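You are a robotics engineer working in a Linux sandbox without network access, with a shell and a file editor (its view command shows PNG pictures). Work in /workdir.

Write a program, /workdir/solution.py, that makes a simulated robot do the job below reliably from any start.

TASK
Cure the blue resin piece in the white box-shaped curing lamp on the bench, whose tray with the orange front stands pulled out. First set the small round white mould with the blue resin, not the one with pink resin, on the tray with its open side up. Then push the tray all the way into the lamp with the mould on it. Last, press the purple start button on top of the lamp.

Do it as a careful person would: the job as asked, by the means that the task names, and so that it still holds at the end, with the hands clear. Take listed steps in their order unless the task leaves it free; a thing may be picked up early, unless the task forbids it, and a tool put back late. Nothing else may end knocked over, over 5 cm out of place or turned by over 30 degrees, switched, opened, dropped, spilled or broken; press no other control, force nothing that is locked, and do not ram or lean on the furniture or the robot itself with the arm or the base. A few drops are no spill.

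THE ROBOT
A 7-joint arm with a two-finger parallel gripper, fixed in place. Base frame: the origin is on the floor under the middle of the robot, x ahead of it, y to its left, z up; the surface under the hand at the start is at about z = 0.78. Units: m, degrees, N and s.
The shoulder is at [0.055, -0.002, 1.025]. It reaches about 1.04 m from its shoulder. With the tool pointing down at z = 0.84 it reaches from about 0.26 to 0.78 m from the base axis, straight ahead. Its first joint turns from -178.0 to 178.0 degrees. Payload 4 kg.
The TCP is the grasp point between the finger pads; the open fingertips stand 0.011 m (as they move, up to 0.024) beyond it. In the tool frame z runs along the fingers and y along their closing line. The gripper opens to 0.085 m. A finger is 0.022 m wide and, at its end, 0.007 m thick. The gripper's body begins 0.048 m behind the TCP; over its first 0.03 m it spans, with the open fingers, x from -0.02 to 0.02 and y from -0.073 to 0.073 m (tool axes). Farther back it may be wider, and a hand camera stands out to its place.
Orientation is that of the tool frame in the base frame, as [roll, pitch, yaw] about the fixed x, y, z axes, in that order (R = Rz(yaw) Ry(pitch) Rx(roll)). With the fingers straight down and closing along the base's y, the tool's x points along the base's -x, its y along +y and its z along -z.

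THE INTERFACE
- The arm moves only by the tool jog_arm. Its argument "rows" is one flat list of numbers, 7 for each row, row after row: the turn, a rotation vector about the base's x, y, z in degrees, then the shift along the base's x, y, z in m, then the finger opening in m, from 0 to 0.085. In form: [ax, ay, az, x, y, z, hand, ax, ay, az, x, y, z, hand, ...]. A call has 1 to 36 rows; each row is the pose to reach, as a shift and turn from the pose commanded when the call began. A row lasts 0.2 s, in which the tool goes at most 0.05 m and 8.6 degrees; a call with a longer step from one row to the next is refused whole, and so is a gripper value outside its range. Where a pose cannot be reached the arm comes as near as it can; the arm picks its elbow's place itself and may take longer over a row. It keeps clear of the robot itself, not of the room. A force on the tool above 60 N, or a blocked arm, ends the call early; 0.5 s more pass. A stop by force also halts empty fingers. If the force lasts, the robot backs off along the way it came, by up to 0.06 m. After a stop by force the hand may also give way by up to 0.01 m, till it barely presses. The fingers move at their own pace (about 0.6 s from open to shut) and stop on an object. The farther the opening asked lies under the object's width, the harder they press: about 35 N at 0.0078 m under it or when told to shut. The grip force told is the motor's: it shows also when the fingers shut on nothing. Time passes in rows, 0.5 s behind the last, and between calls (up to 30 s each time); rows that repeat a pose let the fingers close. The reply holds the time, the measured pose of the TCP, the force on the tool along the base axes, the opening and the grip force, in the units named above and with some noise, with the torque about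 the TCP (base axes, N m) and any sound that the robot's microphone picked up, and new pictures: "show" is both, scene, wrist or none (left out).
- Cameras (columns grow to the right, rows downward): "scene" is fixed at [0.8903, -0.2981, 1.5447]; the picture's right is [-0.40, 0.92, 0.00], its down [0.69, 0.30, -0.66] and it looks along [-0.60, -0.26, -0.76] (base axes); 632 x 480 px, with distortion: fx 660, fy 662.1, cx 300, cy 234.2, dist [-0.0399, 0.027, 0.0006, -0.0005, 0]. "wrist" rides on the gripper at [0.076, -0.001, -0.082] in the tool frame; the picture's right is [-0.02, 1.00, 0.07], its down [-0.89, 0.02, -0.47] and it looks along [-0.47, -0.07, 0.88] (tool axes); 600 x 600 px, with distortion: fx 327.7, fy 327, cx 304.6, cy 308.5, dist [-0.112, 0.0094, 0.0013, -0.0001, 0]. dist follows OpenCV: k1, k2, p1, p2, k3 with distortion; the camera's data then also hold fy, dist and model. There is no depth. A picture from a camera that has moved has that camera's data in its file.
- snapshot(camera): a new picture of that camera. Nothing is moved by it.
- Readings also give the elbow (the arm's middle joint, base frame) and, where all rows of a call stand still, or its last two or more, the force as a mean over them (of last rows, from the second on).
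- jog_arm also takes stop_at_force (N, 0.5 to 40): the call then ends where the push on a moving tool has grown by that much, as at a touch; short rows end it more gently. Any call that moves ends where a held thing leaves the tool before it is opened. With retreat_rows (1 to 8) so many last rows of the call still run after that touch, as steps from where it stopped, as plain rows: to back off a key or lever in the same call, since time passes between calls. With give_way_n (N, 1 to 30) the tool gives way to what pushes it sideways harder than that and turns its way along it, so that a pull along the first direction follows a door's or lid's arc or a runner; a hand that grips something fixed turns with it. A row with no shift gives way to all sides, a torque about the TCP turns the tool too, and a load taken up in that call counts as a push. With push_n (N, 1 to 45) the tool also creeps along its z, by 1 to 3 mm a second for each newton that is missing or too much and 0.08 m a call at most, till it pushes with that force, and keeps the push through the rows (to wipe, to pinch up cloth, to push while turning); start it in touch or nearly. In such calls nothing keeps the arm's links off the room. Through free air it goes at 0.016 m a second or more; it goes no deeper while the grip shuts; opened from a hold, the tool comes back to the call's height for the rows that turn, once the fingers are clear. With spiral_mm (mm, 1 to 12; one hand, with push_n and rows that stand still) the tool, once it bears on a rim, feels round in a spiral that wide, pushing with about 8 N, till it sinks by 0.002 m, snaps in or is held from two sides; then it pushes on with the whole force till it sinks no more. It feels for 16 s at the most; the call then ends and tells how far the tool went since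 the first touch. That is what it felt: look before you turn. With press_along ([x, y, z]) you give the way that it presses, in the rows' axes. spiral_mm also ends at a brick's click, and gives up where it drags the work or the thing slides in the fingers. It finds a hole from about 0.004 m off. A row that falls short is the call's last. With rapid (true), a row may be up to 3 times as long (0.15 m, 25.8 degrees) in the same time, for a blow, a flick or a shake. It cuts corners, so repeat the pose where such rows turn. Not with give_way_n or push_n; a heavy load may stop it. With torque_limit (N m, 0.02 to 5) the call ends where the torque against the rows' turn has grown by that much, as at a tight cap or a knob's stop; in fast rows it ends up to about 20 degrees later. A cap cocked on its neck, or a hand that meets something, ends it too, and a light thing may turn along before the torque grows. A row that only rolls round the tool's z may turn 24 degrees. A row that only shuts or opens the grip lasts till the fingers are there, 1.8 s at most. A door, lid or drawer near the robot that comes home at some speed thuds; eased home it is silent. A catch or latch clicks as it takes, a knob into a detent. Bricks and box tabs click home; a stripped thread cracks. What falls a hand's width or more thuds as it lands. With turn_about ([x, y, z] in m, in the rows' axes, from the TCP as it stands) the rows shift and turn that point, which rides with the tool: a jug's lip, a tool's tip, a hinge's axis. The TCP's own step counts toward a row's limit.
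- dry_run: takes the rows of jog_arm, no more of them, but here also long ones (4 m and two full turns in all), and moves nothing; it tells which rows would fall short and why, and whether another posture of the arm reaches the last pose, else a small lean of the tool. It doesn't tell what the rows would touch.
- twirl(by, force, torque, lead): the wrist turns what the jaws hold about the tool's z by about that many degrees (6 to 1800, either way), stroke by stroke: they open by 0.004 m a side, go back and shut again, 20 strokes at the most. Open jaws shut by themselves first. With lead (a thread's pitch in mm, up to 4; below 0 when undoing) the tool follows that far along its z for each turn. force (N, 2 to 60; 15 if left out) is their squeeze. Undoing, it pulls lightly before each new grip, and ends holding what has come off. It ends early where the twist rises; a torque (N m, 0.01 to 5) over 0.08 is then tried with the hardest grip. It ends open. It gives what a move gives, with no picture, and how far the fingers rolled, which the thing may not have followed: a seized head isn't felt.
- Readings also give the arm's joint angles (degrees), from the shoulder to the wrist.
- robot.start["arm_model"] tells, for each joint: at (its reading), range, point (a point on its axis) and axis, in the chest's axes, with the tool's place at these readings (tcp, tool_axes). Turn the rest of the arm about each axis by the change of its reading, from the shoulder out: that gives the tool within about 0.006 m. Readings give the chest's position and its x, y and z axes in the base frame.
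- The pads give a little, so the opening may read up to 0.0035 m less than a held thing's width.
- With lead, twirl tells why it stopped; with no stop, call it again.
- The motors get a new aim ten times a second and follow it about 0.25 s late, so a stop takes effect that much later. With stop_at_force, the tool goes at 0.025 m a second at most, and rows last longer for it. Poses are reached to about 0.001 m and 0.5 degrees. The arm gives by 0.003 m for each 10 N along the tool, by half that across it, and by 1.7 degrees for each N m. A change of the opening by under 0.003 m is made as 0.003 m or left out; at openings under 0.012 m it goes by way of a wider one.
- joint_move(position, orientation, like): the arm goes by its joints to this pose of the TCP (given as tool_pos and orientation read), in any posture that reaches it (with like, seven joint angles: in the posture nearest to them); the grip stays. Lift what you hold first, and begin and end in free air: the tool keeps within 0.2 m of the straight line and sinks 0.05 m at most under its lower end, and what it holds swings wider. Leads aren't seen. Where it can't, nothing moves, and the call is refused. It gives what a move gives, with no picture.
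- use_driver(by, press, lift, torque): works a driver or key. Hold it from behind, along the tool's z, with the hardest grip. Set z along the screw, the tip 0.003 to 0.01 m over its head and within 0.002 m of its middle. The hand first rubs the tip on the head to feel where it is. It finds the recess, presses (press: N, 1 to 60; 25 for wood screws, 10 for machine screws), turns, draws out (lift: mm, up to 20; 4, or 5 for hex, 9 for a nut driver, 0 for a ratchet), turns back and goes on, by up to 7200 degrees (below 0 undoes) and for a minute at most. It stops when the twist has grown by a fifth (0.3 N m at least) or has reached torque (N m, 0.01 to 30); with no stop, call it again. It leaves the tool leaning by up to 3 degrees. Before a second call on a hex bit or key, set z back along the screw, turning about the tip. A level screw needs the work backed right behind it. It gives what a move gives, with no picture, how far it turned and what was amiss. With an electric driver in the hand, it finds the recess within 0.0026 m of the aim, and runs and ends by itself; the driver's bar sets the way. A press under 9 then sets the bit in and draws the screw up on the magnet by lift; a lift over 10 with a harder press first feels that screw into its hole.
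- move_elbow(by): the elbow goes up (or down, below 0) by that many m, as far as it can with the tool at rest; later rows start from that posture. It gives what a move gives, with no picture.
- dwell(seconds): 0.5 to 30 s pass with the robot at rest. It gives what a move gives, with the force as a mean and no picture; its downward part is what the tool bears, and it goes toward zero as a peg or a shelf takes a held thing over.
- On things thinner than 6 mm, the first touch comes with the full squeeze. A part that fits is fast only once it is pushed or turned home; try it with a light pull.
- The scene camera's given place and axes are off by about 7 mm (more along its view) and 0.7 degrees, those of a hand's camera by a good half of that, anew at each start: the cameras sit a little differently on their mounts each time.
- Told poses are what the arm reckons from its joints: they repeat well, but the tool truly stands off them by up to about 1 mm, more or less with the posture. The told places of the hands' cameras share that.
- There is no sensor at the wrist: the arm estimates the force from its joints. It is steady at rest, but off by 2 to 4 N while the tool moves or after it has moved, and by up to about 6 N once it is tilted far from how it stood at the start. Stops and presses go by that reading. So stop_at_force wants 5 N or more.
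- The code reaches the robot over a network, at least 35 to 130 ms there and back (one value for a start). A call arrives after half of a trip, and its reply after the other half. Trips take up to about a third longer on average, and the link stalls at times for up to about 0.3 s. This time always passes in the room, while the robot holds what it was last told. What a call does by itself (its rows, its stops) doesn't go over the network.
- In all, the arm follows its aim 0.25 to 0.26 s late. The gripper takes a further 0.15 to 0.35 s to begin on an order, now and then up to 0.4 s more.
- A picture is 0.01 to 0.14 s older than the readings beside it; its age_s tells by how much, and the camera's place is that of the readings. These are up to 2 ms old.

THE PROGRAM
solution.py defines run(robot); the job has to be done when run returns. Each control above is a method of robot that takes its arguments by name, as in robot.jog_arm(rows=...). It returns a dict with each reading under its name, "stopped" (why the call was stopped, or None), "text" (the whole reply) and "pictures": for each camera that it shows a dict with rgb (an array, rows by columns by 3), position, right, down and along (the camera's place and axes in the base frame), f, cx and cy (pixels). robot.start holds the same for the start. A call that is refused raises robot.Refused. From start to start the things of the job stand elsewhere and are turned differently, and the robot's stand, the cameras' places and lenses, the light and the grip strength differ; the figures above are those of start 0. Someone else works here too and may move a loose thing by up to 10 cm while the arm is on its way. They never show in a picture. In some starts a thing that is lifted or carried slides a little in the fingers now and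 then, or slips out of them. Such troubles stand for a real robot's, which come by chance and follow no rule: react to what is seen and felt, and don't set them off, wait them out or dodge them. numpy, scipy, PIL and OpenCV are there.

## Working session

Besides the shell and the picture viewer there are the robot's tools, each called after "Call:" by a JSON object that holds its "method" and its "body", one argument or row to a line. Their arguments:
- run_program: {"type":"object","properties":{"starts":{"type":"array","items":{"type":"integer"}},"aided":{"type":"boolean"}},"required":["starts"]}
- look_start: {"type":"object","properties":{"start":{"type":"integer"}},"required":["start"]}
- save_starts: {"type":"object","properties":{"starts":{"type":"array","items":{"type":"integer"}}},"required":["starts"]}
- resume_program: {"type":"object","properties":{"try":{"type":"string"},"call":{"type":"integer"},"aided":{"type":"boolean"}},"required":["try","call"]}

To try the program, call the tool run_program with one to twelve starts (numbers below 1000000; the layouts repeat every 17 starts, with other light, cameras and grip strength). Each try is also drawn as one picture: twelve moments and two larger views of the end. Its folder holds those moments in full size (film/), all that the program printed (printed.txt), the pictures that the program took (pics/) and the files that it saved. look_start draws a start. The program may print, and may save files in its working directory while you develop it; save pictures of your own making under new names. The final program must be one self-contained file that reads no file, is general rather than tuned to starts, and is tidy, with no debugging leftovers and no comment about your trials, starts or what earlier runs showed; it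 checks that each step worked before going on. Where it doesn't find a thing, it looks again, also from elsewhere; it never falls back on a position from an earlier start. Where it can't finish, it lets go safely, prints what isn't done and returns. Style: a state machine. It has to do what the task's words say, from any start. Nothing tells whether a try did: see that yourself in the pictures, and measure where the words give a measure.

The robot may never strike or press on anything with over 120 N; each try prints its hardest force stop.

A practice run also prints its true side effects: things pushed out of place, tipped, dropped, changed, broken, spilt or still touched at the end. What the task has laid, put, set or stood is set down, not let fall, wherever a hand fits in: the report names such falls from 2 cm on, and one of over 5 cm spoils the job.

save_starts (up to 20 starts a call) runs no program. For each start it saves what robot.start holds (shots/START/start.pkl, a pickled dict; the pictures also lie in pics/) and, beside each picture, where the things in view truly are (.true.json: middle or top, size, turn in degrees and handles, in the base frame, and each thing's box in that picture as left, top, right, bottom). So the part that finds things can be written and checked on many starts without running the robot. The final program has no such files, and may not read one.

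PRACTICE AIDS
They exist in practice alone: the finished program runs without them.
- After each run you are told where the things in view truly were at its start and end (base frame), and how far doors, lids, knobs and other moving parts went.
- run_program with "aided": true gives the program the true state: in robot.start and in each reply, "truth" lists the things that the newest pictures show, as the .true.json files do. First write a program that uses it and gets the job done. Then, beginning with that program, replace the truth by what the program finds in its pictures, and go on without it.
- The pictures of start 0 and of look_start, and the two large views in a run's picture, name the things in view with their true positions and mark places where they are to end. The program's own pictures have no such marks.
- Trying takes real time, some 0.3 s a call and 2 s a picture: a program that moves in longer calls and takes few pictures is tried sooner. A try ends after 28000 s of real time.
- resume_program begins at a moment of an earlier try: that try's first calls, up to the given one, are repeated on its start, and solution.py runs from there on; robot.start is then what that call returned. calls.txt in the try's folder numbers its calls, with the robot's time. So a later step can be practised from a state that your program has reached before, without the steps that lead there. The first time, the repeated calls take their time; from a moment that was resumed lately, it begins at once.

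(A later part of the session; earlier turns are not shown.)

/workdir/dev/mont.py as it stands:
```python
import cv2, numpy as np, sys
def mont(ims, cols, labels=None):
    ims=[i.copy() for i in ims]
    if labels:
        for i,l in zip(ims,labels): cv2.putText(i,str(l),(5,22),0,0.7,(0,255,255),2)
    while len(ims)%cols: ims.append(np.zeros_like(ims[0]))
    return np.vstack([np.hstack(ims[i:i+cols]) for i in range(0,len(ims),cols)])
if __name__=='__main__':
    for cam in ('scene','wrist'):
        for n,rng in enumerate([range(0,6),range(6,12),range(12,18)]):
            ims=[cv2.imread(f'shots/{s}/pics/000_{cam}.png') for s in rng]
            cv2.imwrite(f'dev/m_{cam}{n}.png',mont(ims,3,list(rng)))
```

```bash
cd /workdir; cat > solution.py <<'E'
import numpy as np, pickle
from scipy.spatial.transform import Rotation as Ro
UP=np.array([0,0,1.])
def att(heading,lean):
    return Ro.from_euler('xyz',[180,-lean,heading],degrees=True).as_matrix()
class A:
    def __init__(s,robot):
        s.r=robot; s.last=robot.start; s.w=0.085; s.log=[]; s.truth={}
        s.note(robot.start,'start')
    def note(s,r,tag):
        if 'tool_pos' in r: s.last=r
        print('--',tag,r['stopped'],'|',r['text'].replace('\n','; ').split('elbow')[0], '|', r['text'].split('chest axes')[-1].split('\n')[1:])
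        if r.get('pictures'): s.log.append((tag,r))
        return r
    @property
    def p(s): return np.array(s.last['tool_pos'])
    @property
    def R(s): return Ro.from_euler('xyz',s.last['orientation'],degrees=True).as_matrix()
    def go(s,p,R=None,w=None,step=0.04,tag='go',**k):
        R=s.R if R is None else R
        if w is not None: s.w=w
        rv=Ro.from_matrix(R@s.R.T).as_rotvec(degrees=True); d=np.array(p)-s.p
        n=int(max(1,np.ceil(np.linalg.norm(d)/step),np.ceil(np.linalg.norm(rv)/8)))
        rows=[float(x) for i in range(1,n+1) for x in [*(rv*i/n),*(d*i/n),s.w]]
        return s.note(s.r.jog_arm(rows=rows,**k),tag)
def run(robot):
    a=A(robot)
    T=robot.start['truth']
    print(T)
    if isinstance(T,dict): T=T['things']
    g=lambda n:[t for t in T if t['name']==n][0]
    m=np.array(g('resin mould')['centre']); top=np.array(g('resin curing lamp tray top')['top']); h=np.array(g('resin curing lamp tray')['handles'][0]); b=np.array(g('resin curing lamp start button')['handles'][0]); now=g('resin curing lamp tray')['now']
    z0=m[2]-0.008
    u=top-h;u[2]=0;u/=np.linalg.norm(u); hd=np.degrees(np.arctan2(u[1],u[0])); l=np.cross(UP,u)
    p=h-0.2*u; p[2]=z0+0.25
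    az=np.degrees(np.arctan2(p[1],p[0]-0.06))
    try:
        a.note(robot.joint_move(position=list(p),orientation=[180,-15,hd],like=[az,10,0,90,0,65,0]),'jm')
        r=robot.snapshot(camera='wrist'); print(r.keys()); a.note(r,'survey')
        a.go(h-0.17*u+0.10*UP,att(hd,30),show='wrist',tag='front')
        a.go(h-0.10*u+0.06*UP,att(hd,35),show='wrist',tag='front2')
        a.go(h+0.02*u+0.12*UP,att(hd,20),show='wrist',tag='above')
        a.go(h+0.02*u-0.12*l+0.12*UP,att(hd+45,25),show='wrist',tag='side')
        R=att(hd,15); tz=R[:,2]
        gp=m+0.002*UP-0.014*tz
        a.go(gp-0.15*tz,R,show='wrist',tag='m1')
        a.go(gp-0.04*tz,R,w=0.075,show='wrist',tag='m2')
        a.go(gp-0.01*tz,R)
        a.go(gp-0.02*UP,R,step=0.002,stop_at_force=6,tag='touch',show='both')
        print('z0',z0,'touch h',a.p[2]-z0)
        a.go(a.p+0.006*UP,R)
        a.go(a.p,R,w=0.05,tag='grip',show='both')
        a.go(a.p+0.006*UP,R,step=0.005)
        a.go(a.p-0.025*u,R,step=0.01)
        a.go(a.p+0.09*UP,R,step=0.02,show='wrist',tag='lift')
        pp=top+0.010*UP-0.014*tz
        a.go(pp+0.08*UP,R,step=0.03,show='both',tag='over')
        a.go(pp+0.01*UP,R,step=0.02)
        a.go(pp-0.01*UP,R,step=0.002,stop_at_force=6,tag='set',show='both')
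        a.go(a.p,R,w=0.08,tag='open')
        a.go(a.p+0.10*UP,R,show='both',tag='placed')
        q=h-0.04*u+0.012*UP
        a.go(q+0.08*UP,R,w=0.02)
        a.go(q,R,show='both',tag='prepush')
        print('expected end',h+now*u)
        a.go(q+(now+0.04)*u,R,step=0.005,stop_at_force=25,tag='push',show='both')
        a.note(robot.dwell(seconds=0.5),'dw')
        a.go(a.p-0.03*u,R)
        a.go(a.p+0.12*UP,R,w=0,show='both',tag='pushed')
        R=att(np.degrees(np.arctan2(b[1],b[0]-0.06)),32); tz=R[:,2]
        q=b-0.024*tz+0.009*R[:,0]
        a.go(q+0.04*UP,R,show='both',tag='prebutton')
        a.go(q+0.01*UP,R)
        a.go(q-0.01*UP,R,step=0.001,stop_at_force=12,tag='press',show='both')
        a.note(robot.dwell(seconds=0.5),'dw')
        a.go(q+0.04*UP,R)
        a.go(q+0.1*UP-0.1*u+0.05*l,R,w=0.085,show='both',tag='end')
    finally:
        pickle.dump(a.log,open('log.pkl','wb'))
E
```

```text
(no output)
```

Call:
{"method": "run_program", "body": {
  "starts": [0],
  "aided": true
}}

```text
start 0: the program ran to its end; ended at 57 s after 32 calls; force stops 0; side effects: none; picture: runs/002_start0/film.png
truly, at the start (base frame, m): resin mould middle [0.489, -0.449, 0.788], turned -62.0 degrees; resin curing lamp tray top top [0.566, -0.544, 0.79], turned -132.0 degrees; resin curing lamp tray middle [0.549, -0.529, 0.795], slid to 0.1216 (shut 0.0, open 0.125); resin curing lamp start button middle [0.587, -0.643, 0.867], slid to -0.0 (shut 0.0, open 0.003); resin mould middle [0.216, -0.487, 0.788], turned -42.0 degrees; leather patch middle [0.152, -0.577, 0.781], turned -31.0 degrees; leather patch middle [0.07, -0.638, 0.781], turned -49.0 degrees; paint bottle middle [0.522, -0.311, 0.829], turned -77.0 degrees; embossing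 roller bed middle [0.244, -0.726, 0.818], slid to 0.0 (shut 0.0, open 0.175)
truly, at the end (base frame, m): resin curing lamp tray middle [0.652, -0.62, 0.795], slid to 0.0 (shut 0.0, open 0.125); resin curing lamp start button middle [0.598, -0.652, 0.867], slid to -0.0 (shut 0.0, open 0.003); resin curing lamp middle [0.676, -0.642, 0.822], turned -133.0 degrees; paint bottle middle [0.522, -0.311, 0.829], turned -77.0 degrees; paint shaker power switch middle [0.738, -0.379, 0.826], turned to -0.0 degrees (shut 0.0, open 48.0); paint bottle middle [0.575, -0.278, 0.829], turned -85.0 degrees; paint shaker cup middle [0.798, -0.376, 0.856], turned to 0.0 degrees (shut 0.0, open 360.0); resin curing lamp plug middle [0.789, -0.742, 0.89], turned -132.0 degrees; resin curing lamp cord middle [0.771, -0.728, 0.81]; paint shaker middle [0.798, -0.376, 0.812], turned -132.0 degrees; embossing roller middle [0.315, -0.789, 0.842], turned -132.0 degrees; resin mould middle [0.216, -0.487, 0.788], turned -42.0 degrees; embossing roller crank middle [0.297, -0.809, 0.858], turned to 0.0 degrees (shut 0.0, open 450.0); embossing roller bed middle [0.244, -0.726, 0.818], slid to 0.0 (shut 0.0, open 0.175); paint shaker cord middle [0.922, -0.486, 0.8]; paint shaker plug middle [0.975, -0.533, 0.89], turned -132.0 degrees
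truly, parts that move: resin curing lamp tray slides from 0 (shut) to 125 (open) mm: 121.6 at the start, -0 to 121.6 on the way, 0 at the end; resin curing lamp start button slides from 0 (shut) to 3 (open) mm: -0 at the start, -0 to -0 on the way, -0 at the end; embossing roller bed slides from 0 (shut) to 175 (open) mm: 0 at the start, 0 to 0 on the way, 0 at the end; paint shaker power switch turns from 0 (shut) to 48 (open) degrees: -0 at the start, -0 to -0 on the way, -0 at the end; paint shaker cup turns from 0 (shut) to 360 (open) degrees: 0 at the start, 0 to 0 on the way, 0 at the end; embossing roller crank turns from 0 (shut) to 450 (open) degrees: 0 at the start, 0 to 0 on the way, 0 at the end
force: 0.0; joint angles: [-44.2, 65.1, 11.1, 39.3, -12.8, 62.0, 10.8];  | ['heard: thud']
-- dw None | time: 43.7; tool_pos: [0.5826, -0.5566, 0.8254]; orientation: [179.7, -14.5, -41.5]; force: [-5.2, 3.0, -1.7]; mean force: [-5.05, 2.98, -1.56]; moment: [-0.27, -0.2, 0.22]; gripper_width: 0.0197; grasp_force: 0.4; joint angles: [-44.2, 65.0, 11.1, 39.5, -12.9, 61.8, 10.8];  | []
-- go None | time: 44.6; tool_pos: [0.5604, -0.5383, 0.8277]; orientation: [-180.0, -15.5, -42.0]; force: [-1.0, -1.1, 0.1]; moment: [0.16, -0.18, -0.11]; gripper_width: 0.0197; grasp_force: 0.0; joint angles: [-43.8, 58.9, 10.4, 53.0, -13.1, 53.5, 12.4];  | []
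-- pushed None | time: 45.8; tool_pos: [0.5596, -0.5382, 0.9468]; orientation: [-180.0, -15.1, -41.5]; force: [-0.8, 0.5, 0.1]; moment: [-0.12, 0.04, -0.02]; gripper_width: 0.0; grasp_force: 27.9; joint angles: [-44.4, 54.0, 11.1, 41.1, -11.8, 70.6, 10.8];  | []
-- prebutton None | time: 46.9; tool_pos: [0.584, -0.64, 0.936]; orientation: [-179.9, -31.7, -50.5]; force: [-1.6, -0.7, -0.2]; moment: [0.05, -0.02, 0.03]; gripper_width: 0.0; grasp_force: 28.5; joint angles: [-46.9, 57.4, 12.5, 42.4, -14.1, 49.4, 6.4];  | []
-- go None | time: 47.7; tool_pos: [0.5847, -0.6396, 0.9083]; orientation: [179.9, -32.6, -50.9]; force: [-1.8, -1.5, 0.7]; moment: [0.07, -0.25, 0.12]; gripper_width: 0.0; grasp_force: 28.0; joint angles: [-46.3, 58.0, 12.4, 47.0, -14.3, 43.5, 6.4];  | []
-- press None | time: 53.0; tool_pos: [0.5835, -0.6386, 0.8906]; orientation: [-180.0, -32.2, -51.0]; force: [-2.8, -0.8, 6.9]; moment: [0.03, -0.4, 0.15]; gripper_width: 0.0; grasp_force: 28.6; joint angles: [-46.4, 58.8, 12.0, 48.3, -14.4, 41.7, 6.8];  | []
-- dw None | time: 54.1; tool_pos: [0.5835, -0.6386, 0.8906]; orientation: [-180.0, -32.2, -51.0]; force: [-2.8, -0.8, 7.0]; mean force: [-2.68, -0.78, 6.9]; moment: [0.01, -0.38, 0.14]; gripper_width: 0.0; grasp_force: 25.3; joint angles: [-46.4, 58.8, 12.0, 48.3, -14.4, 41.7, 6.8];  | []
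-- go None | time: 55.1; tool_pos: [0.5837, -0.6384, 0.9266]; orientation: [-179.9, -31.5, -50.6]; force: [-2.5, -2.5, -0.3]; moment: [0.31, -0.14, 0.06]; gripper_width: 0.0; grasp_force: 28.2; joint angles: [-46.9, 57.6, 12.2, 43.6, -14.0, 48.2, 6.5];  | []
-- end None | time: 56.6; tool_pos: [0.5426, -0.5349, 0.994]; orientation: [179.8, -32.0, -50.3]; force: [-0.6, 0.2, -0.7]; moment: [-0.13, -0.05, -0.11]; gripper_width: 0.0853; grasp_force: 0.1; joint angles: [-40.0, 38.0, 13.7, 71.1, -11.3, 40.0, 4.7];  | []
```

```bash
cd /workdir; ls runs/002_start0 runs/002_start0/pics | tr '\n' ' '; grep -v '^\[' runs/002_start0/printed.txt | sed 's/moment: [^;]*;//; s/joint angles: [^;]*;//; s/orientation/o/; s/tool_pos/p/; s/gripper_width/w/; s/grasp_force/g/' | cut -c1-260 | head -30
```

```text
runs/002_start0: calls.txt film film.png log.pkl pics printed.txt solution.py  runs/002_start0/pics: 000_scene.json 000_scene.png 000_wrist.json 000_wrist.png 003_wrist.json 003_wrist.png 004_wrist.json 004_wrist.png 005_wrist.json 005_wrist.png 006_wrist.json 006_wrist.png 007_wrist.json 007_wrist.png 009_wrist.json 009_wrist.png 010_wrist.json 010_wrist.png 012_scene.json 012_scene.png 012_wrist.json 012_wrist.png 014_scene.json 014_scene.png 014_wrist.json 014_wrist.png 017_wrist.json 017_wrist.png 018_scene.json 018_scene.png 018_wrist.json 018_wrist.png 020_scene.json 020_scene.png 020_wrist.json 020_wrist.png 022_scene.json 022_scene.png 022_wrist.json 022_wrist.png 024_scene.json 024_scene.png 024_wrist.json 024_wrist.png 025_scene.json 025_scene.png 025_wrist.json 025_wrist.png 028_scene.json 028_scene.png 028_wrist.json 028_wrist.png 029_scene.json 029_scene.png 029_wrist.json 029_wrist.png 031_scene.json 031_scene.png 031_wrist.json 031_wrist.png 034_scene.json 034_scene.png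 034_wrist.json 034_wrist.png -- start None | time: 0.0; p: [0.1989, -0.3767, 1.0626]; o: [180.0, 0.0, 180.0]; force: [0.0, 0.0, 0.0];  w: 0.0853; g: 0.1;   | []
-- jm None | time: 6.8; p: [0.3425, -0.3449, 1.0298]; o: [-179.7, -14.9, -41.7]; force: [-1.9, -1.5, 0.9];  w: 0.0853; g: 0.1;   | []
dict_keys(['stopped', 'text', 'taken', 'truth', 'pictures'])
-- survey None | taken | []
-- front None | time: 8.2; p: [0.3653, -0.3649, 0.9154]; o: [179.9, -30.1, -41.7]; force: [-1.6, -0.6, -0.6];  w: 0.0853; g: 0.0;   | []
-- front2 None | time: 9.5; p: [0.418, -0.4116, 0.875]; o: [179.9, -35.0, -41.7]; force: [-2.4, -0.8, -0.1];  w: 0.0853; g: 0.1;   | []
-- above None | time: 10.9; p: [0.5068, -0.4907, 0.9344]; o: [179.9, -19.6, -41.7]; force: [-0.8, -2.2, -1.8];  w: 0.0853; g: 0.0;   | []
-- side None | time: 12.7; p: [0.4265, -0.5811, 0.9364]; o: [-179.9, -25.6, 3.5]; force: [-1.5, -1.4, -0.4];  w: 0.0853; g: 0.1;   | []
-- m1 None | time: 14.6; p: [0.4577, -0.4204, 0.948]; o: [179.9, -14.8, -42.1]; force: [-0.9, 0.3, -0.6];  w: 0.0853; g: 0.1;   | []
-- m2 None | time: 15.8; p: [0.4787, -0.4407, 0.8422]; o: [179.6, -15.0, -41.5]; force: [-2.7, 0.0, 0.4];  w: 0.0751; g: 0.1;   | []
-- go None | time: 16.5; p: [0.4847, -0.4449, 0.8132]; o: [-179.9, -15.3, -41.7]; force: [-3.3, 0.2, -1.2];  w: 0.0751; g: 0.1;   | []
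-- touch stopped in row 11: the force on the tool changed by as much as was asked; the commanded pose now lies on the row's line, as far along as the tool got | time: 19.3; p: [0.4849, -0.4451, 0.7966]; o: [-179.8, -14.7, -41.7]; force: [-1.2, 1.6, 0.8];  w: 0
z0 0.78 touch h 0.016599999999999948
-- go None | time: 20.0; p: [0.485, -0.4453, 0.8023]; o: [-179.9, -15.2, -42.2]; force: [-1.2, -0.3, -1.2];  w: 0.0751; g: 0.1;   | []
-- grip None | time: 21.3; p: [0.4851, -0.4454, 0.8026]; o: [-179.9, -15.2, -41.7]; force: [-1.0, -0.1, -0.8];  w: 0.053; g: 8.9;   | []
-- go None | time: 22.4; p: [0.4849, -0.4454, 0.8083]; o: [179.8, -14.5, -41.6]; force: [-2.2, 0.0, -1.6];  w: 0.053; g: 9.0;   | []
-- go None | time: 23.5; p: [0.4659, -0.4285, 0.8081]; o: [-179.9, -15.3, -41.6]; force: [0.2, 0.3, -1.7];  w: 0.053; g: 9.0;   | []
-- lift None | time: 25.1; p: [0.4659, -0.4282, 0.899]; o: [179.8, -14.7, -41.6]; force: [-0.8, -0.7, -2.1];  w: 0.053; g: 9.1;   | []
-- over None | time: 26.6; p: [0.5635, -0.5419, 0.8934]; o: [-179.9, -15.0, -41.7]; force: [-2.5, -1.1, -0.9];  w: 0.053; g: 8.6;   | []
-- go None | time: 28.1; p: [0.5626, -0.5412, 0.8227]; o: [-179.9, -15.2, -41.7]; force: [-1.8, -1.1, 0.2];  w: 0.053; g: 9.5;   | []
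-- set stopped in row 9: the force on the tool changed by as much as was asked; the commanded pose now lies on the row's line, as far along as the tool got | time: 30.5; p: [0.5637, -0.5421, 0.8126]; o: [-179.9, -15.2, -42.2]; force: [-1.8, 0.9, 1.3];  w: 0.05
-- open None | time: 31.8; p: [0.564, -0.542, 0.8123]; o: [179.7, -15.0, -41.5]; force: [-2.5, 0.5, -0.3];  w: 0.0809; g: 0.1;   | []
-- placed None | time: 32.9; p: [0.5642, -0.5419, 0.9121]; o: [-179.9, -14.8, -41.6]; force: [-1.5, -1.2, -1.2];  w: 0.0802; g: 0.0;   | []
-- go None | time: 34.3; p: [0.4618, -0.4508, 0.907]; o: [-179.8, -15.3, -41.6]; force: [-1.8, -0.9, -0.6];  w: 0.0197; g: 0.0;   | []
-- prepush None | time: 35.5; p: [0.4623, -0.4525, 0.8269]; o: [-179.8, -14.8, -42.1]; force: [-1.1, -0.1, 0.2];  w: 0.0197; g: 0.0;   | []
expected end [ 0.58274952 -0.55893877  0.815     ]
-- push None | time: 42.6; p: [0.5826, -0.5566, 0.8254]; o: [179.7, -14.4, -41.5]; force: [-5.1, 3.1, -1.2];  w: 0.0197; g: 0.0;   | ['heard: thud']
-- dw None | time: 43.7; p: [0.5826, -0.5566, 0.8254]; o: [179.7, -14.5, -41.5]; force: [-5.2, 3.0, -1.7]; mean force: [-5.05, 2.98, -1.56];  w: 0.0197; g: 0.4;   | []
-- go None | time: 44.6; p: [0.5604, -0.5383, 0.8277]; o: [-180.0, -15.5, -42.0]; force: [-1.0, -1.1, 0.1];  w: 0.0197; g: 0.0;   | []
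-- pushed None | time: 45.8; p: [0.5596, -0.5382, 0.9468]; o: [-180.0, -15.1, -41.5]; force: [-0.8, 0.5, 0.1];  w: 0.0; g: 27.9;   | []
```

View /workdir/runs/002_start0/film.png

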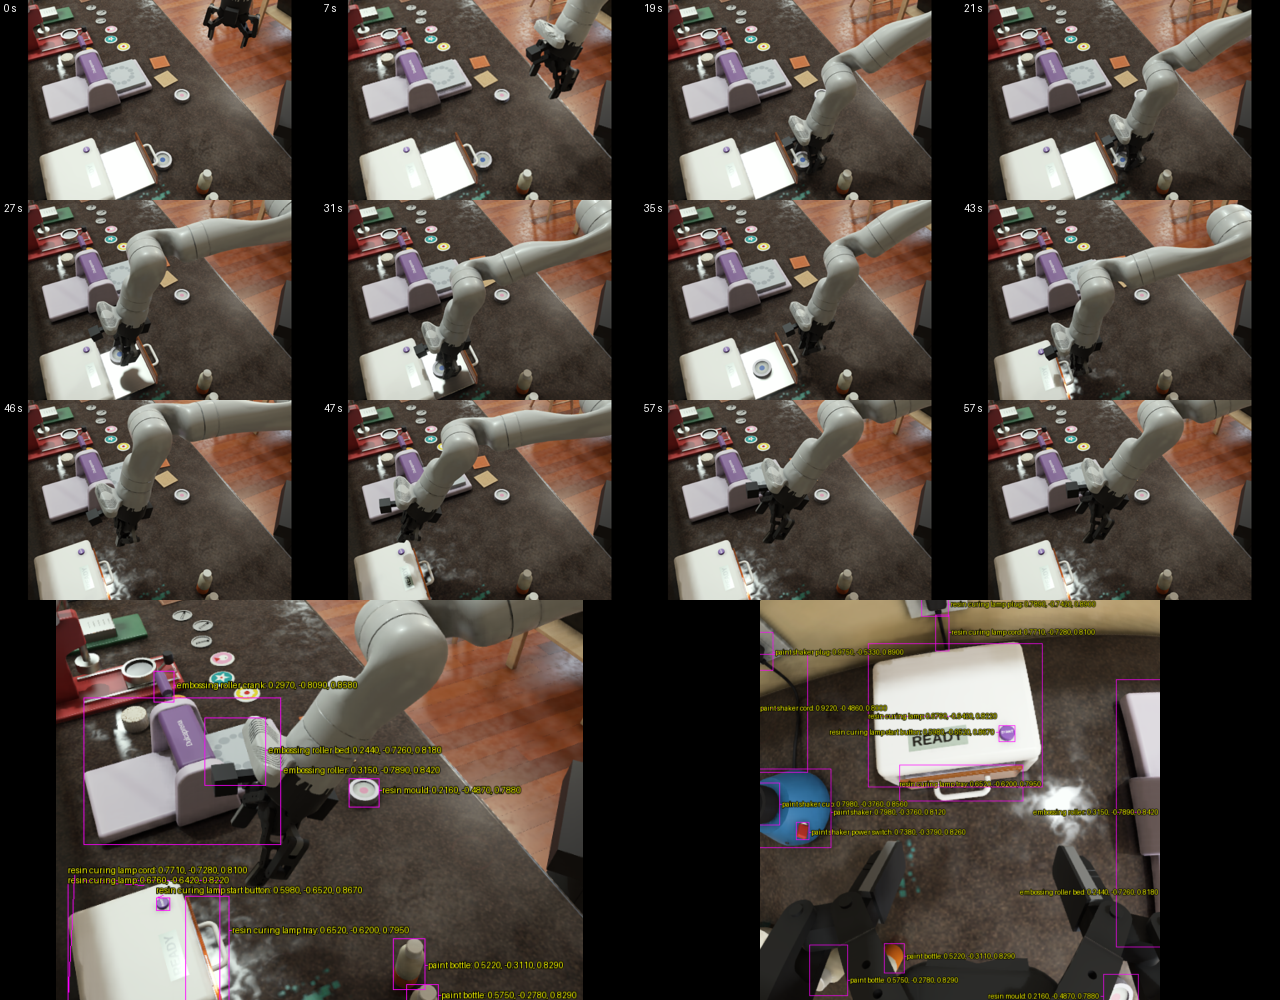

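```bash
cd /workdir; cat > dev/mm.py <<'E'
import sys,cv2
sys.path.insert(0,'/workdir/dev')
from mont import mont
d=sys.argv[1]; ids=sys.argv[2].split(','); cols=int(sys.argv[3]) if len(sys.argv)>3 else 3; sc=float(sys.argv[4]) if len(sys.argv)>4 else 1
ims=[cv2.imread(f'{d}/pics/{int(i):03d}_wrist.png') for i in ids]
cv2.imwrite('/workdir/dev/v.png',cv2.resize(mont(ims,cols,ids),None,fx=sc,fy=sc,interpolation=cv2.INTER_AREA))
E
python3 dev/mm.py runs/002_start0 3,5,6,7,9,20
```

```text
(no output)
```

View /workdir/dev/v.png

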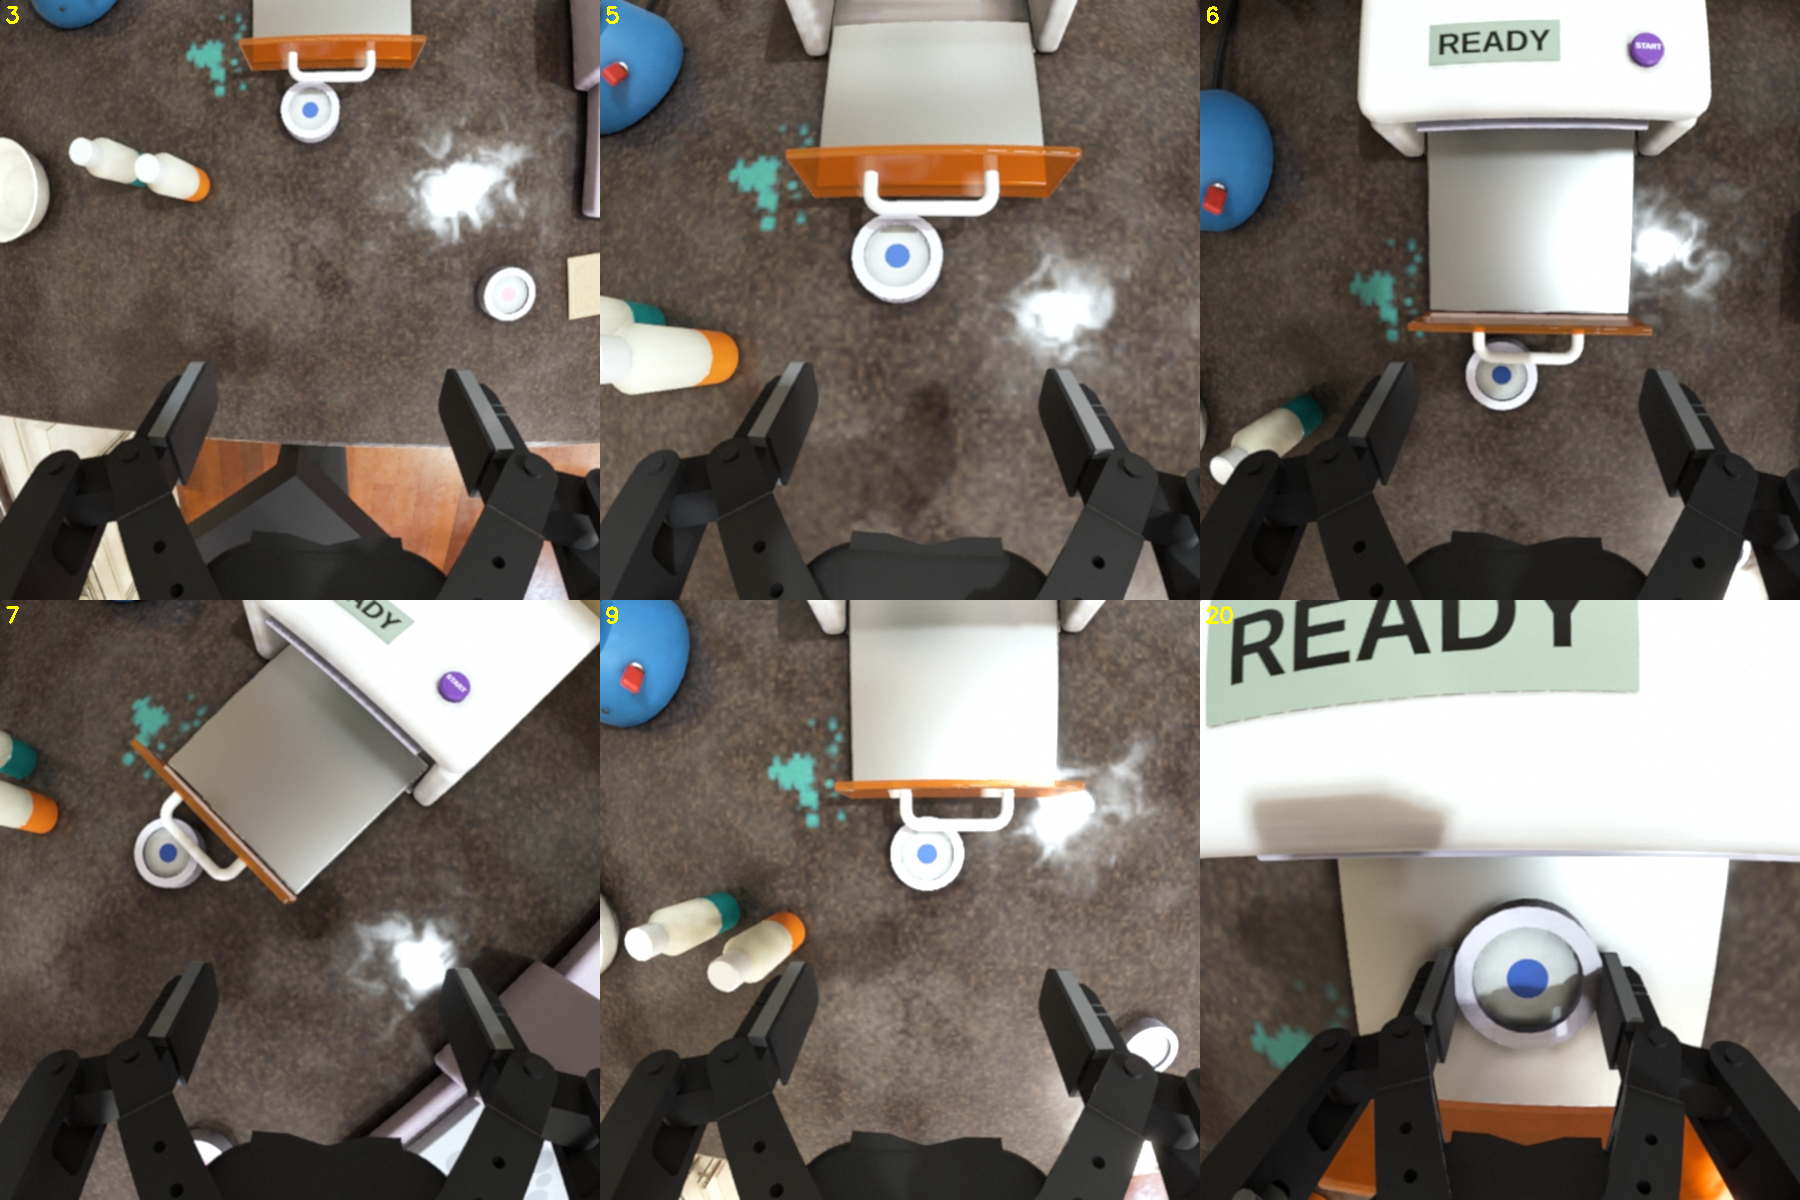

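```bash
cd /workdir; cut -c1-100 runs/002_start0/calls.txt | sed -n '22,30p'; cp solution.py dev/aided1.py; python3 - <<'E'
s=open('/workdir/solution.py').read()
i=s.index('def run(robot)')
s=s[:i]+'''
def run(robot):
    a=A(robot); a.w=0
    b=np.array([0.598,-0.652,0.870])
    try:
        R=att(np.degrees(np.arctan2(b[1],b[0]-0.06)),32); tz=R[:,2]
        q=b-0.024*tz+0.009*R[:,0]
        a.go(q+0.04*UP,R,show='wrist',tag='prebutton')
        for k in range(2):
            a.go(q+0.006*UP,R,show='wrist')
            for i in range(16):
                r=a.note(robot.jog_arm(rows=[0,0,0,0,0,-0.001,0]),'step')
                if r['force'][2]>14: break
            a.note(robot.snapshot(camera='wrist'),'pressed')
            a.go(q+0.04*UP,R,show='both',tag='after')
            a.note(robot.dwell(seconds=3),'dw')
        a.go(q+0.04*UP+[-0.1,0.15,0],R,show='both',tag='after')
        for i in range(4):
            a.note(robot.dwell(seconds=30),'dw')
            a.note(robot.snapshot(camera='wrist'),'later')
    finally:
        pickle.dump(a.log,open('log.pkl','wb'))
'''
open('/workdir/solution.py','w').write(s)
E
```

```text
22 35.5 s jog_arm
23 42.6 s jog_arm
24 43.7 s dwell
25 44.6 s jog_arm
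26 45.8 s jog_arm
27 46.9 s jog_arm
28 47.7 s jog_arm
29 53.0 s jog_arm
30 54.1 s dwell
```

Call:
{"method": "resume_program", "body": {
  "try": "002_start0",
  "call": 26,
  "aided": true
}}

```text
start 0: the program ran to its end; ended at 207 s after 50 calls; force stops 0; side effects: none; picture: runs/003_start0/film.png
truly, at the start (base frame, m): resin mould middle [0.489, -0.449, 0.788], turned -62.0 degrees; resin curing lamp tray top top [0.566, -0.544, 0.79], turned -132.0 degrees; resin curing lamp tray middle [0.549, -0.529, 0.795], slid to 0.1216 (shut 0.0, open 0.125); resin curing lamp start button middle [0.587, -0.643, 0.867], slid to -0.0 (shut 0.0, open 0.003); resin mould middle [0.216, -0.487, 0.788], turned -42.0 degrees; leather patch middle [0.152, -0.577, 0.781], turned -31.0 degrees; leather patch middle [0.07, -0.638, 0.781], turned -49.0 degrees; paint bottle middle [0.522, -0.311, 0.829], turned -77.0 degrees; embossing roller bed middle [0.244, -0.726, 0.818], slid to 0.0 (shut 0.0, open 0.175)
truly, at the end (base frame, m): resin curing lamp tray middle [0.652, -0.62, 0.795], slid to 0.0 (shut 0.0, open 0.125); resin curing lamp start button middle [0.598, -0.652, 0.867], slid to -0.0 (shut 0.0, open 0.003); paint bottle middle [0.522, -0.311, 0.829], turned -77.0 degrees; resin curing lamp middle [0.676, -0.642, 0.822], turned -133.0 degrees; paint bottle middle [0.575, -0.278, 0.829], turned -85.0 degrees; paint shaker power switch middle [0.738, -0.379, 0.826], turned to -0.0 degrees (shut 0.0, open 48.0); paint shaker cup middle [0.798, -0.376, 0.856], turned to 0.0 degrees (shut 0.0, open 360.0); paint shaker middle [0.798, -0.376, 0.812], turned -132.0 degrees; embossing roller bed middle [0.244, -0.726, 0.818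], slid to 0.0 (shut 0.0, open 0.175); embossing roller middle [0.315, -0.789, 0.842], turned -132.0 degrees; embossing roller crank middle [0.297, -0.809, 0.858], turned to 0.0 degrees (shut 0.0, open 450.0); resin curing lamp cord middle [0.771, -0.728, 0.81]; leather patch middle [0.152, -0.577, 0.781], turned -31.0 degrees; bead dish middle [0.671, -0.149, 0.801], turned -42.0 degrees; paint shaker cord middle [0.922, -0.486, 0.8]
truly, parts that move: resin curing lamp tray slides from 0 (shut) to 125 (open) mm: 121.6 at the start, -0 to 121.6 on the way, 0 at the end; resin curing lamp start button slides from 0 (shut) to 3 (open) mm: -0 at the start, -0 to 3 on the way, -0 at the end; embossing roller bed slides from 0 (shut) to 175 (open) mm: 0 at the start, 0 to 0 on the way, 0 at the end; paint shaker power switch turns from 0 (shut) to 48 (open) degrees: -0 at the start, -0 to -0 on the way, -0 at the end; embossing roller crank turns from 0 (shut) to 450 (open) degrees: 0 at the start, 0 to 0 on the way, 0 at the end; paint shaker cup turns from 0 (shut) to 360 (open) degrees: 0 at the start, 0 to 0 on the way, 0 at the end
pper_width: 0.0; grasp_force: 25.0; joint angles: [-46.9, 61.5, 11.9, 42.0, -14.1, 45.4, 6.1];  | []
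-- step None | time: 77.6; tool_pos: [0.5943, -0.6481, 0.8925]; orientation: [-180.0, -32.1, -50.6]; force: [-4.2, 1.1, 9.0]; moment: [0.0, -0.14, 0.1]; gripper_width: 0.0; grasp_force: 25.3; joint angles: [-46.9, 61.4, 11.9, 42.1, -14.1, 45.3, 6.2];  | []
-- pressed None | taken | []
-- after None | time: 78.8; tool_pos: [0.5951, -0.6485, 0.9268]; orientation: [180.0, -31.8, -50.6]; force: [-0.8, 0.3, -1.0]; moment: [-0.29, -0.15, -0.06]; gripper_width: 0.0; grasp_force: 28.3; joint angles: [-47.0, 60.3, 12.4, 37.8, -13.6, 50.8, 5.2];  | []
-- dw None | time: 82.3; tool_pos: [0.5953, -0.6481, 0.9265]; orientation: [180.0, -31.8, -50.6]; force: [-1.2, 0.6, -1.0]; mean force: [-1.12, 0.54, -0.95]; moment: [-0.33, -0.24, 0.07]; gripper_width: 0.0; grasp_force: 27.5; joint angles: [-47.0, 60.4, 12.4, 37.8, -13.6, 50.8, 5.2];  | []
-- after None | time: 84.7; tool_pos: [0.4955, -0.4978, 0.9363]; orientation: [-179.9, -32.1, -50.5]; force: [-0.9, -0.8, -1.0]; moment: [-0.02, -0.09, -0.08]; gripper_width: 0.0; grasp_force: 28.4; joint angles: [-41.7, 34.1, 10.7, 90.1, -12.7, 24.5, 8.5];  | []
-- dw None | time: 115.2; tool_pos: [0.4954, -0.4979, 0.9363]; orientation: [-179.9, -32.1, -50.5]; force: [-1.1, -0.7, -1.0]; mean force: [-1.0, -0.75, -1.04]; moment: [-0.05, -0.11, -0.06]; gripper_width: 0.0; grasp_force: 28.0; joint angles: [-41.8, 34.1, 10.7, 90.1, -12.7, 24.5, 8.5];  | []
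-- later None | taken | []
-- dw None | time: 145.8; tool_pos: [0.4954, -0.4979, 0.9363]; orientation: [-179.9, -32.1, -50.5]; force: [-1.0, -0.7, -1.1]; mean force: [-1.01, -0.72, -1.04]; moment: [-0.05, -0.12, -0.05]; gripper_width: 0.0; grasp_force: 28.2; joint angles: [-41.8, 34.1, 10.7, 90.1, -12.7, 24.5, 8.5];  | []
-- later None | taken | []
-- dw None | time: 176.4; tool_pos: [0.4954, -0.4979, 0.9363]; orientation: [-179.9, -32.1, -50.5]; force: [-1.0, -0.7, -1.2]; mean force: [-1.05, -0.67, -1.03]; moment: [-0.08, -0.12, -0.05]; gripper_width: 0.0; grasp_force: 27.9; joint angles: [-41.8, 34.1, 10.7, 90.1, -12.7, 24.5, 8.5];  | []
-- later None | taken | []
-- dw None | time: 206.9; tool_pos: [0.4954, -0.4979, 0.9363]; orientation: [-179.9, -32.1, -50.5]; force: [-1.1, -0.6, -1.0]; mean force: [-1.06, -0.67, -1.09]; moment: [-0.08, -0.12, -0.03]; gripper_width: 0.0; grasp_force: 27.9; joint angles: [-41.8, 34.1, 10.7, 90.1, -12.7, 24.5, 8.5];  | []
-- later None | taken | []
```

```bash
cd /workdir; ls runs/003_start0/pics/*wrist.png | xargs -n1 basename| tr '\n' ' '; sed 's/moment: [^;]*;//; s/joint angles: [^;]*;//; s/orientation[^;]*;//; s/tool_pos/p/; s/gripper_width[^;]*;//; s/grasp_force[^;]*;//' runs/003_start0/printed.txt | cut -c1-160 | head -24; grep -c heard runs/003_start0/printed.txt; python3 dev/mm.py runs/003_start0 $(ls runs/003_start0/pics/*wrist.png | xargs -n1 basename | cut -c1-3 | tail -12| tr '\n' ',' | sed 's/,$//') 4 0.6
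```

```text
033_wrist.png 034_wrist.png 035_wrist.png 054_wrist.png 055_wrist.png 057_wrist.png 077_wrist.png 078_wrist.png 080_wrist.png 083_wrist.png 086_wrist.png 089_wrist.png 092_wrist.png -- start None | time: 45.8; p: [0.5596, -0.5384, 0.9467];  force: [-0.8, 0.5, 0.1];      | []
-- prebutton None | time: 47.1; p: [0.5952, -0.648, 0.9356];  force: [-0.9, -0.7, -0.7];      | []
-- go None | time: 47.9; p: [0.5956, -0.649, 0.9041];  force: [-1.4, -1.8, -0.3];      | []
-- step None | time: 48.6; p: [0.5958, -0.6481, 0.9002];  force: [-1.4, -1.4, -1.4];      | []
-- step None | time: 49.4; p: [0.5946, -0.6485, 0.899];  force: [-0.9, -0.5, -1.4];      | []
-- step None | time: 50.1; p: [0.5945, -0.6482, 0.8983];  force: [-0.7, -0.6, -1.6];      | []
-- step None | time: 50.8; p: [0.5946, -0.6483, 0.8969];  force: [-1.0, -1.1, -1.8];      | []
-- step None | time: 51.6; p: [0.5946, -0.6483, 0.8969];  force: [-0.9, -1.0, -1.8];      | []
-- step None | time: 52.3; p: [0.5945, -0.6484, 0.8957];  force: [-0.5, -1.1, -0.9];      | []
-- step None | time: 53.0; p: [0.5945, -0.6484, 0.8956];  force: [-0.6, -0.9, -0.2];      | []
-- step None | time: 53.8; p: [0.5946, -0.6483, 0.8948];  force: [-1.1, -0.7, 0.9];      | []
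-- step None | time: 54.5; p: [0.5946, -0.6483, 0.8942];  force: [-1.0, -0.6, 1.6];      | []
-- step None | time: 55.2; p: [0.5945, -0.6485, 0.8936];  force: [-1.3, -0.9, 2.4];      | ['heard: click']
-- step None | time: 56.0; p: [0.5945, -0.6485, 0.8932];  force: [-1.6, -0.6, 2.7];      | []
-- step None | time: 56.7; p: [0.5946, -0.6482, 0.8925];  force: [-2.0, -0.2, 3.7];      | []
-- step None | time: 57.5; p: [0.5946, -0.6481, 0.8925];  force: [-2.2, 0.1, 4.3];      | []
-- step None | time: 58.2; p: [0.5946, -0.6481, 0.8924];  force: [-2.7, 0.6, 5.1];      | []
-- step None | time: 58.9; p: [0.5946, -0.6481, 0.8924];  force: [-3.0, 0.9, 6.2];      | []
-- step None | time: 59.7; p: [0.5946, -0.6481, 0.8924];  force: [-3.3, 1.3, 6.9];      | []
-- pressed None | taken | []
-- after None | time: 60.8; p: [0.5951, -0.6483, 0.9281];  force: [-1.7, -1.4, -0.2];      | []
-- dw None | time: 64.3; p: [0.5952, -0.6482, 0.9282];  force: [-1.8, -1.2, -0.4]; mean force: [-1.68, -1.3, -0.49];      | []
-- go None | time: 65.1; p: [0.5959, -0.6486, 0.9038];  force: [-1.4, -0.4, 0.2];      | []
-- step None | time: 65.8; p: [0.5945, -0.6482, 0.9];  force: [-2.0, -1.8, -1.4];      | []
2
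```

View /workdir/dev/v.png

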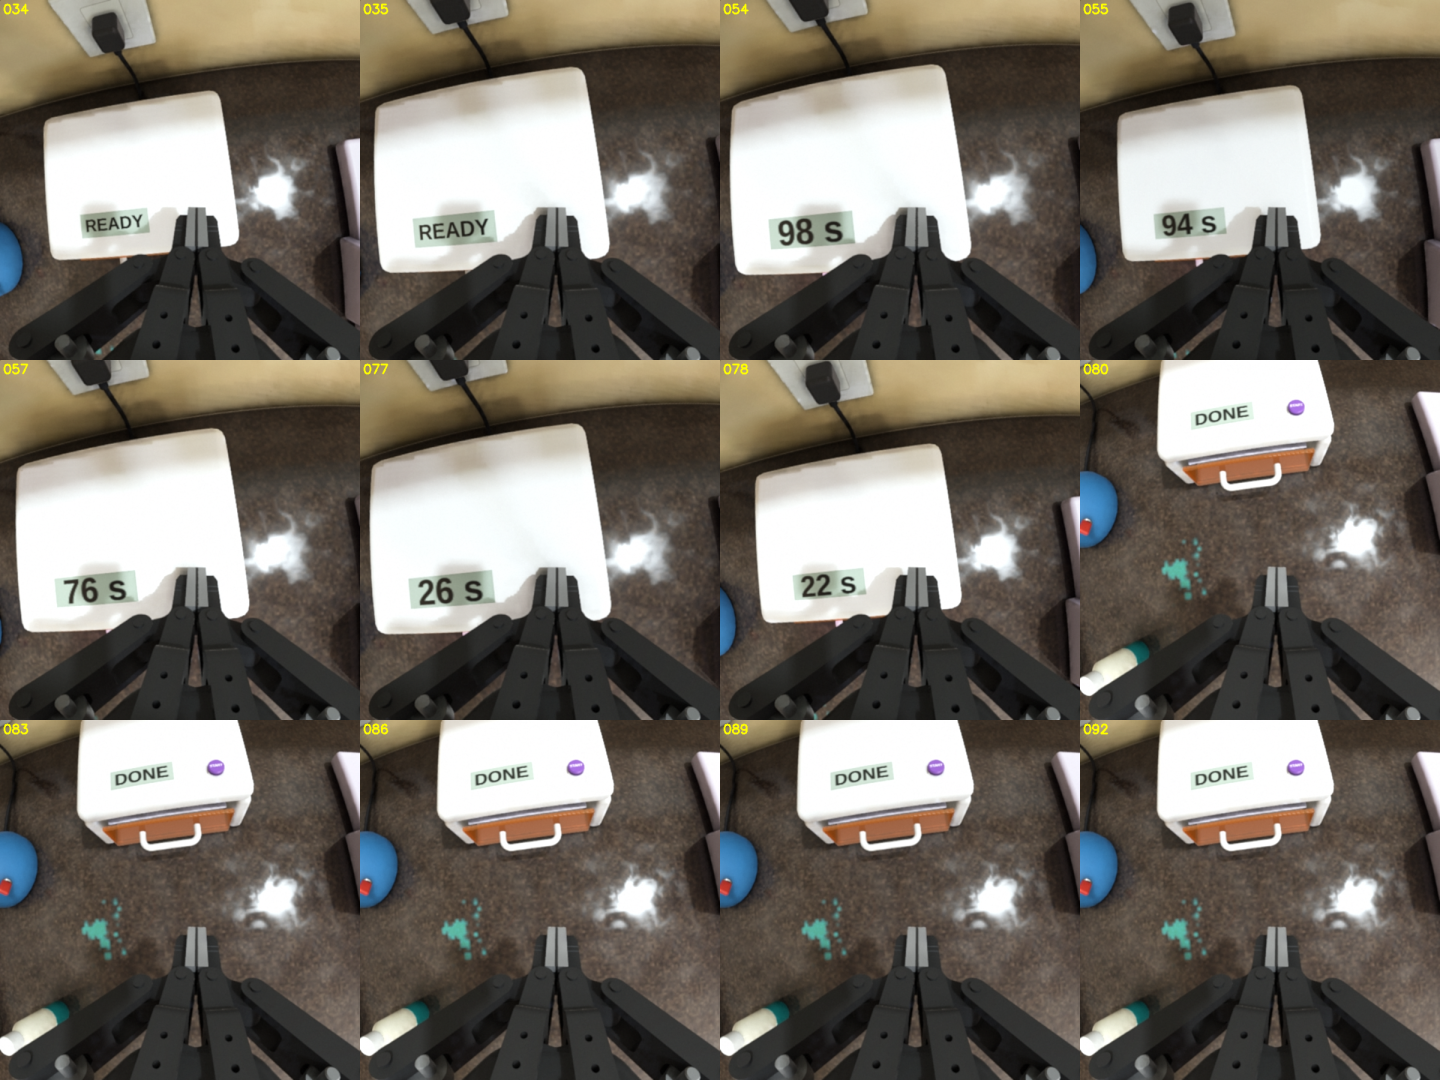

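Call:
{"method": "save_starts", "body": {
  "starts": [20,21,22,23,24,25,26,27,28,29,30,31,32,33,34,35,36,37,38,39]
}}

```text
shots/20: start.pkl, pics/000_scene.true.json, pics/000_wrist.true.json
shots/21: start.pkl, pics/000_scene.true.json, pics/000_wrist.true.json
shots/22: start.pkl, pics/000_scene.true.json, pics/000_wrist.true.json
shots/23: start.pkl, pics/000_scene.true.json, pics/000_wrist.true.json
shots/24: start.pkl, pics/000_scene.true.json, pics/000_wrist.true.json
shots/25: start.pkl, pics/000_scene.true.json, pics/000_wrist.true.json
shots/26: start.pkl, pics/000_scene.true.json, pics/000_wrist.true.json
shots/27: start.pkl, pics/000_scene.true.json, pics/000_wrist.true.json
shots/28: start.pkl, pics/000_scene.true.json, pics/000_wrist.true.json
shots/29: start.pkl, pics/000_scene.true.json, pics/000_wrist.true.json
shots/30: start.pkl, pics/000_scene.true.json, pics/000_wrist.true.json
shots/31: start.pkl, pics/000_scene.true.json, pics/000_wrist.true.json
shots/32: start.pkl, pics/000_scene.true.json, pics/000_wrist.true.json
shots/33: start.pkl, pics/000_scene.true.json, pics/000_wrist.true.json
shots/34: start.pkl, pics/000_scene.true.json, pics/000_wrist.true.json
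shots/35: start.pkl, pics/000_scene.true.json, pics/000_wrist.true.json
shots/36: start.pkl, pics/000_scene.true.json, pics/000_wrist.true.json
shots/37: start.pkl, pics/000_scene.true.json, pics/000_wrist.true.json
shots/38: start.pkl, pics/000_scene.true.json, pics/000_wrist.true.json
shots/39: start.pkl, pics/000_scene.true.json, pics/000_wrist.true.json
```

Call:
{"method": "save_starts", "body": {
  "starts": [40,41,42,43,44,45,46,47,48,49,50,51,52,53,54,55,56,57,58,59]
}}

```text
shots/40: start.pkl, pics/000_scene.true.json, pics/000_wrist.true.json
shots/41: start.pkl, pics/000_scene.true.json, pics/000_wrist.true.json
shots/42: start.pkl, pics/000_scene.true.json, pics/000_wrist.true.json
shots/43: start.pkl, pics/000_scene.true.json, pics/000_wrist.true.json
shots/44: start.pkl, pics/000_scene.true.json, pics/000_wrist.true.json
shots/45: start.pkl, pics/000_scene.true.json, pics/000_wrist.true.json
shots/46: start.pkl, pics/000_scene.true.json, pics/000_wrist.true.json
shots/47: start.pkl, pics/000_scene.true.json, pics/000_wrist.true.json
shots/48: start.pkl, pics/000_scene.true.json, pics/000_wrist.true.json
shots/49: start.pkl, pics/000_scene.true.json, pics/000_wrist.true.json
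shots/50: start.pkl, pics/000_scene.true.json, pics/000_wrist.true.json
shots/51: start.pkl, pics/000_scene.true.json, pics/000_wrist.true.json
shots/52: start.pkl, pics/000_scene.true.json, pics/000_wrist.true.json
shots/53: start.pkl, pics/000_scene.true.json, pics/000_wrist.true.json
shots/54: start.pkl, pics/000_scene.true.json, pics/000_wrist.true.json
shots/55: start.pkl, pics/000_scene.true.json, pics/000_wrist.true.json
shots/56: start.pkl, pics/000_scene.true.json, pics/000_wrist.true.json
shots/57: start.pkl, pics/000_scene.true.json, pics/000_wrist.true.json
shots/58: start.pkl, pics/000_scene.true.json, pics/000_wrist.true.json
shots/59: start.pkl, pics/000_scene.true.json, pics/000_wrist.true.json
```

Call:
{"method": "save_starts", "body": {
  "starts": [60,61,62,63,64,65,66,67,68,69,70,71,72,73,74,75,76,77,78,79]
}}

```text
shots/60: start.pkl, pics/000_scene.true.json, pics/000_wrist.true.json
shots/61: start.pkl, pics/000_scene.true.json, pics/000_wrist.true.json
shots/62: start.pkl, pics/000_scene.true.json, pics/000_wrist.true.json
shots/63: start.pkl, pics/000_scene.true.json, pics/000_wrist.true.json
shots/64: start.pkl, pics/000_scene.true.json, pics/000_wrist.true.json
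shots/65: start.pkl, pics/000_scene.true.json, pics/000_wrist.true.json
shots/66: start.pkl, pics/000_scene.true.json, pics/000_wrist.true.json
shots/67: start.pkl, pics/000_scene.true.json, pics/000_wrist.true.json
shots/68: start.pkl, pics/000_scene.true.json, pics/000_wrist.true.json
shots/69: start.pkl, pics/000_scene.true.json, pics/000_wrist.true.json
shots/70: start.pkl, pics/000_scene.true.json, pics/000_wrist.true.json
shots/71: start.pkl, pics/000_scene.true.json, pics/000_wrist.true.json
shots/72: start.pkl, pics/000_scene.true.json, pics/000_wrist.true.json
shots/73: start.pkl, pics/000_scene.true.json, pics/000_wrist.true.json
shots/74: start.pkl, pics/000_scene.true.json, pics/000_wrist.true.json
shots/75: start.pkl, pics/000_scene.true.json, pics/000_wrist.true.json
shots/76: start.pkl, pics/000_scene.true.json, pics/000_wrist.true.json
shots/77: start.pkl, pics/000_scene.true.json, pics/000_wrist.true.json
shots/78: start.pkl, pics/000_scene.true.json, pics/000_wrist.true.json
shots/79: start.pkl, pics/000_scene.true.json, pics/000_wrist.true.json
```

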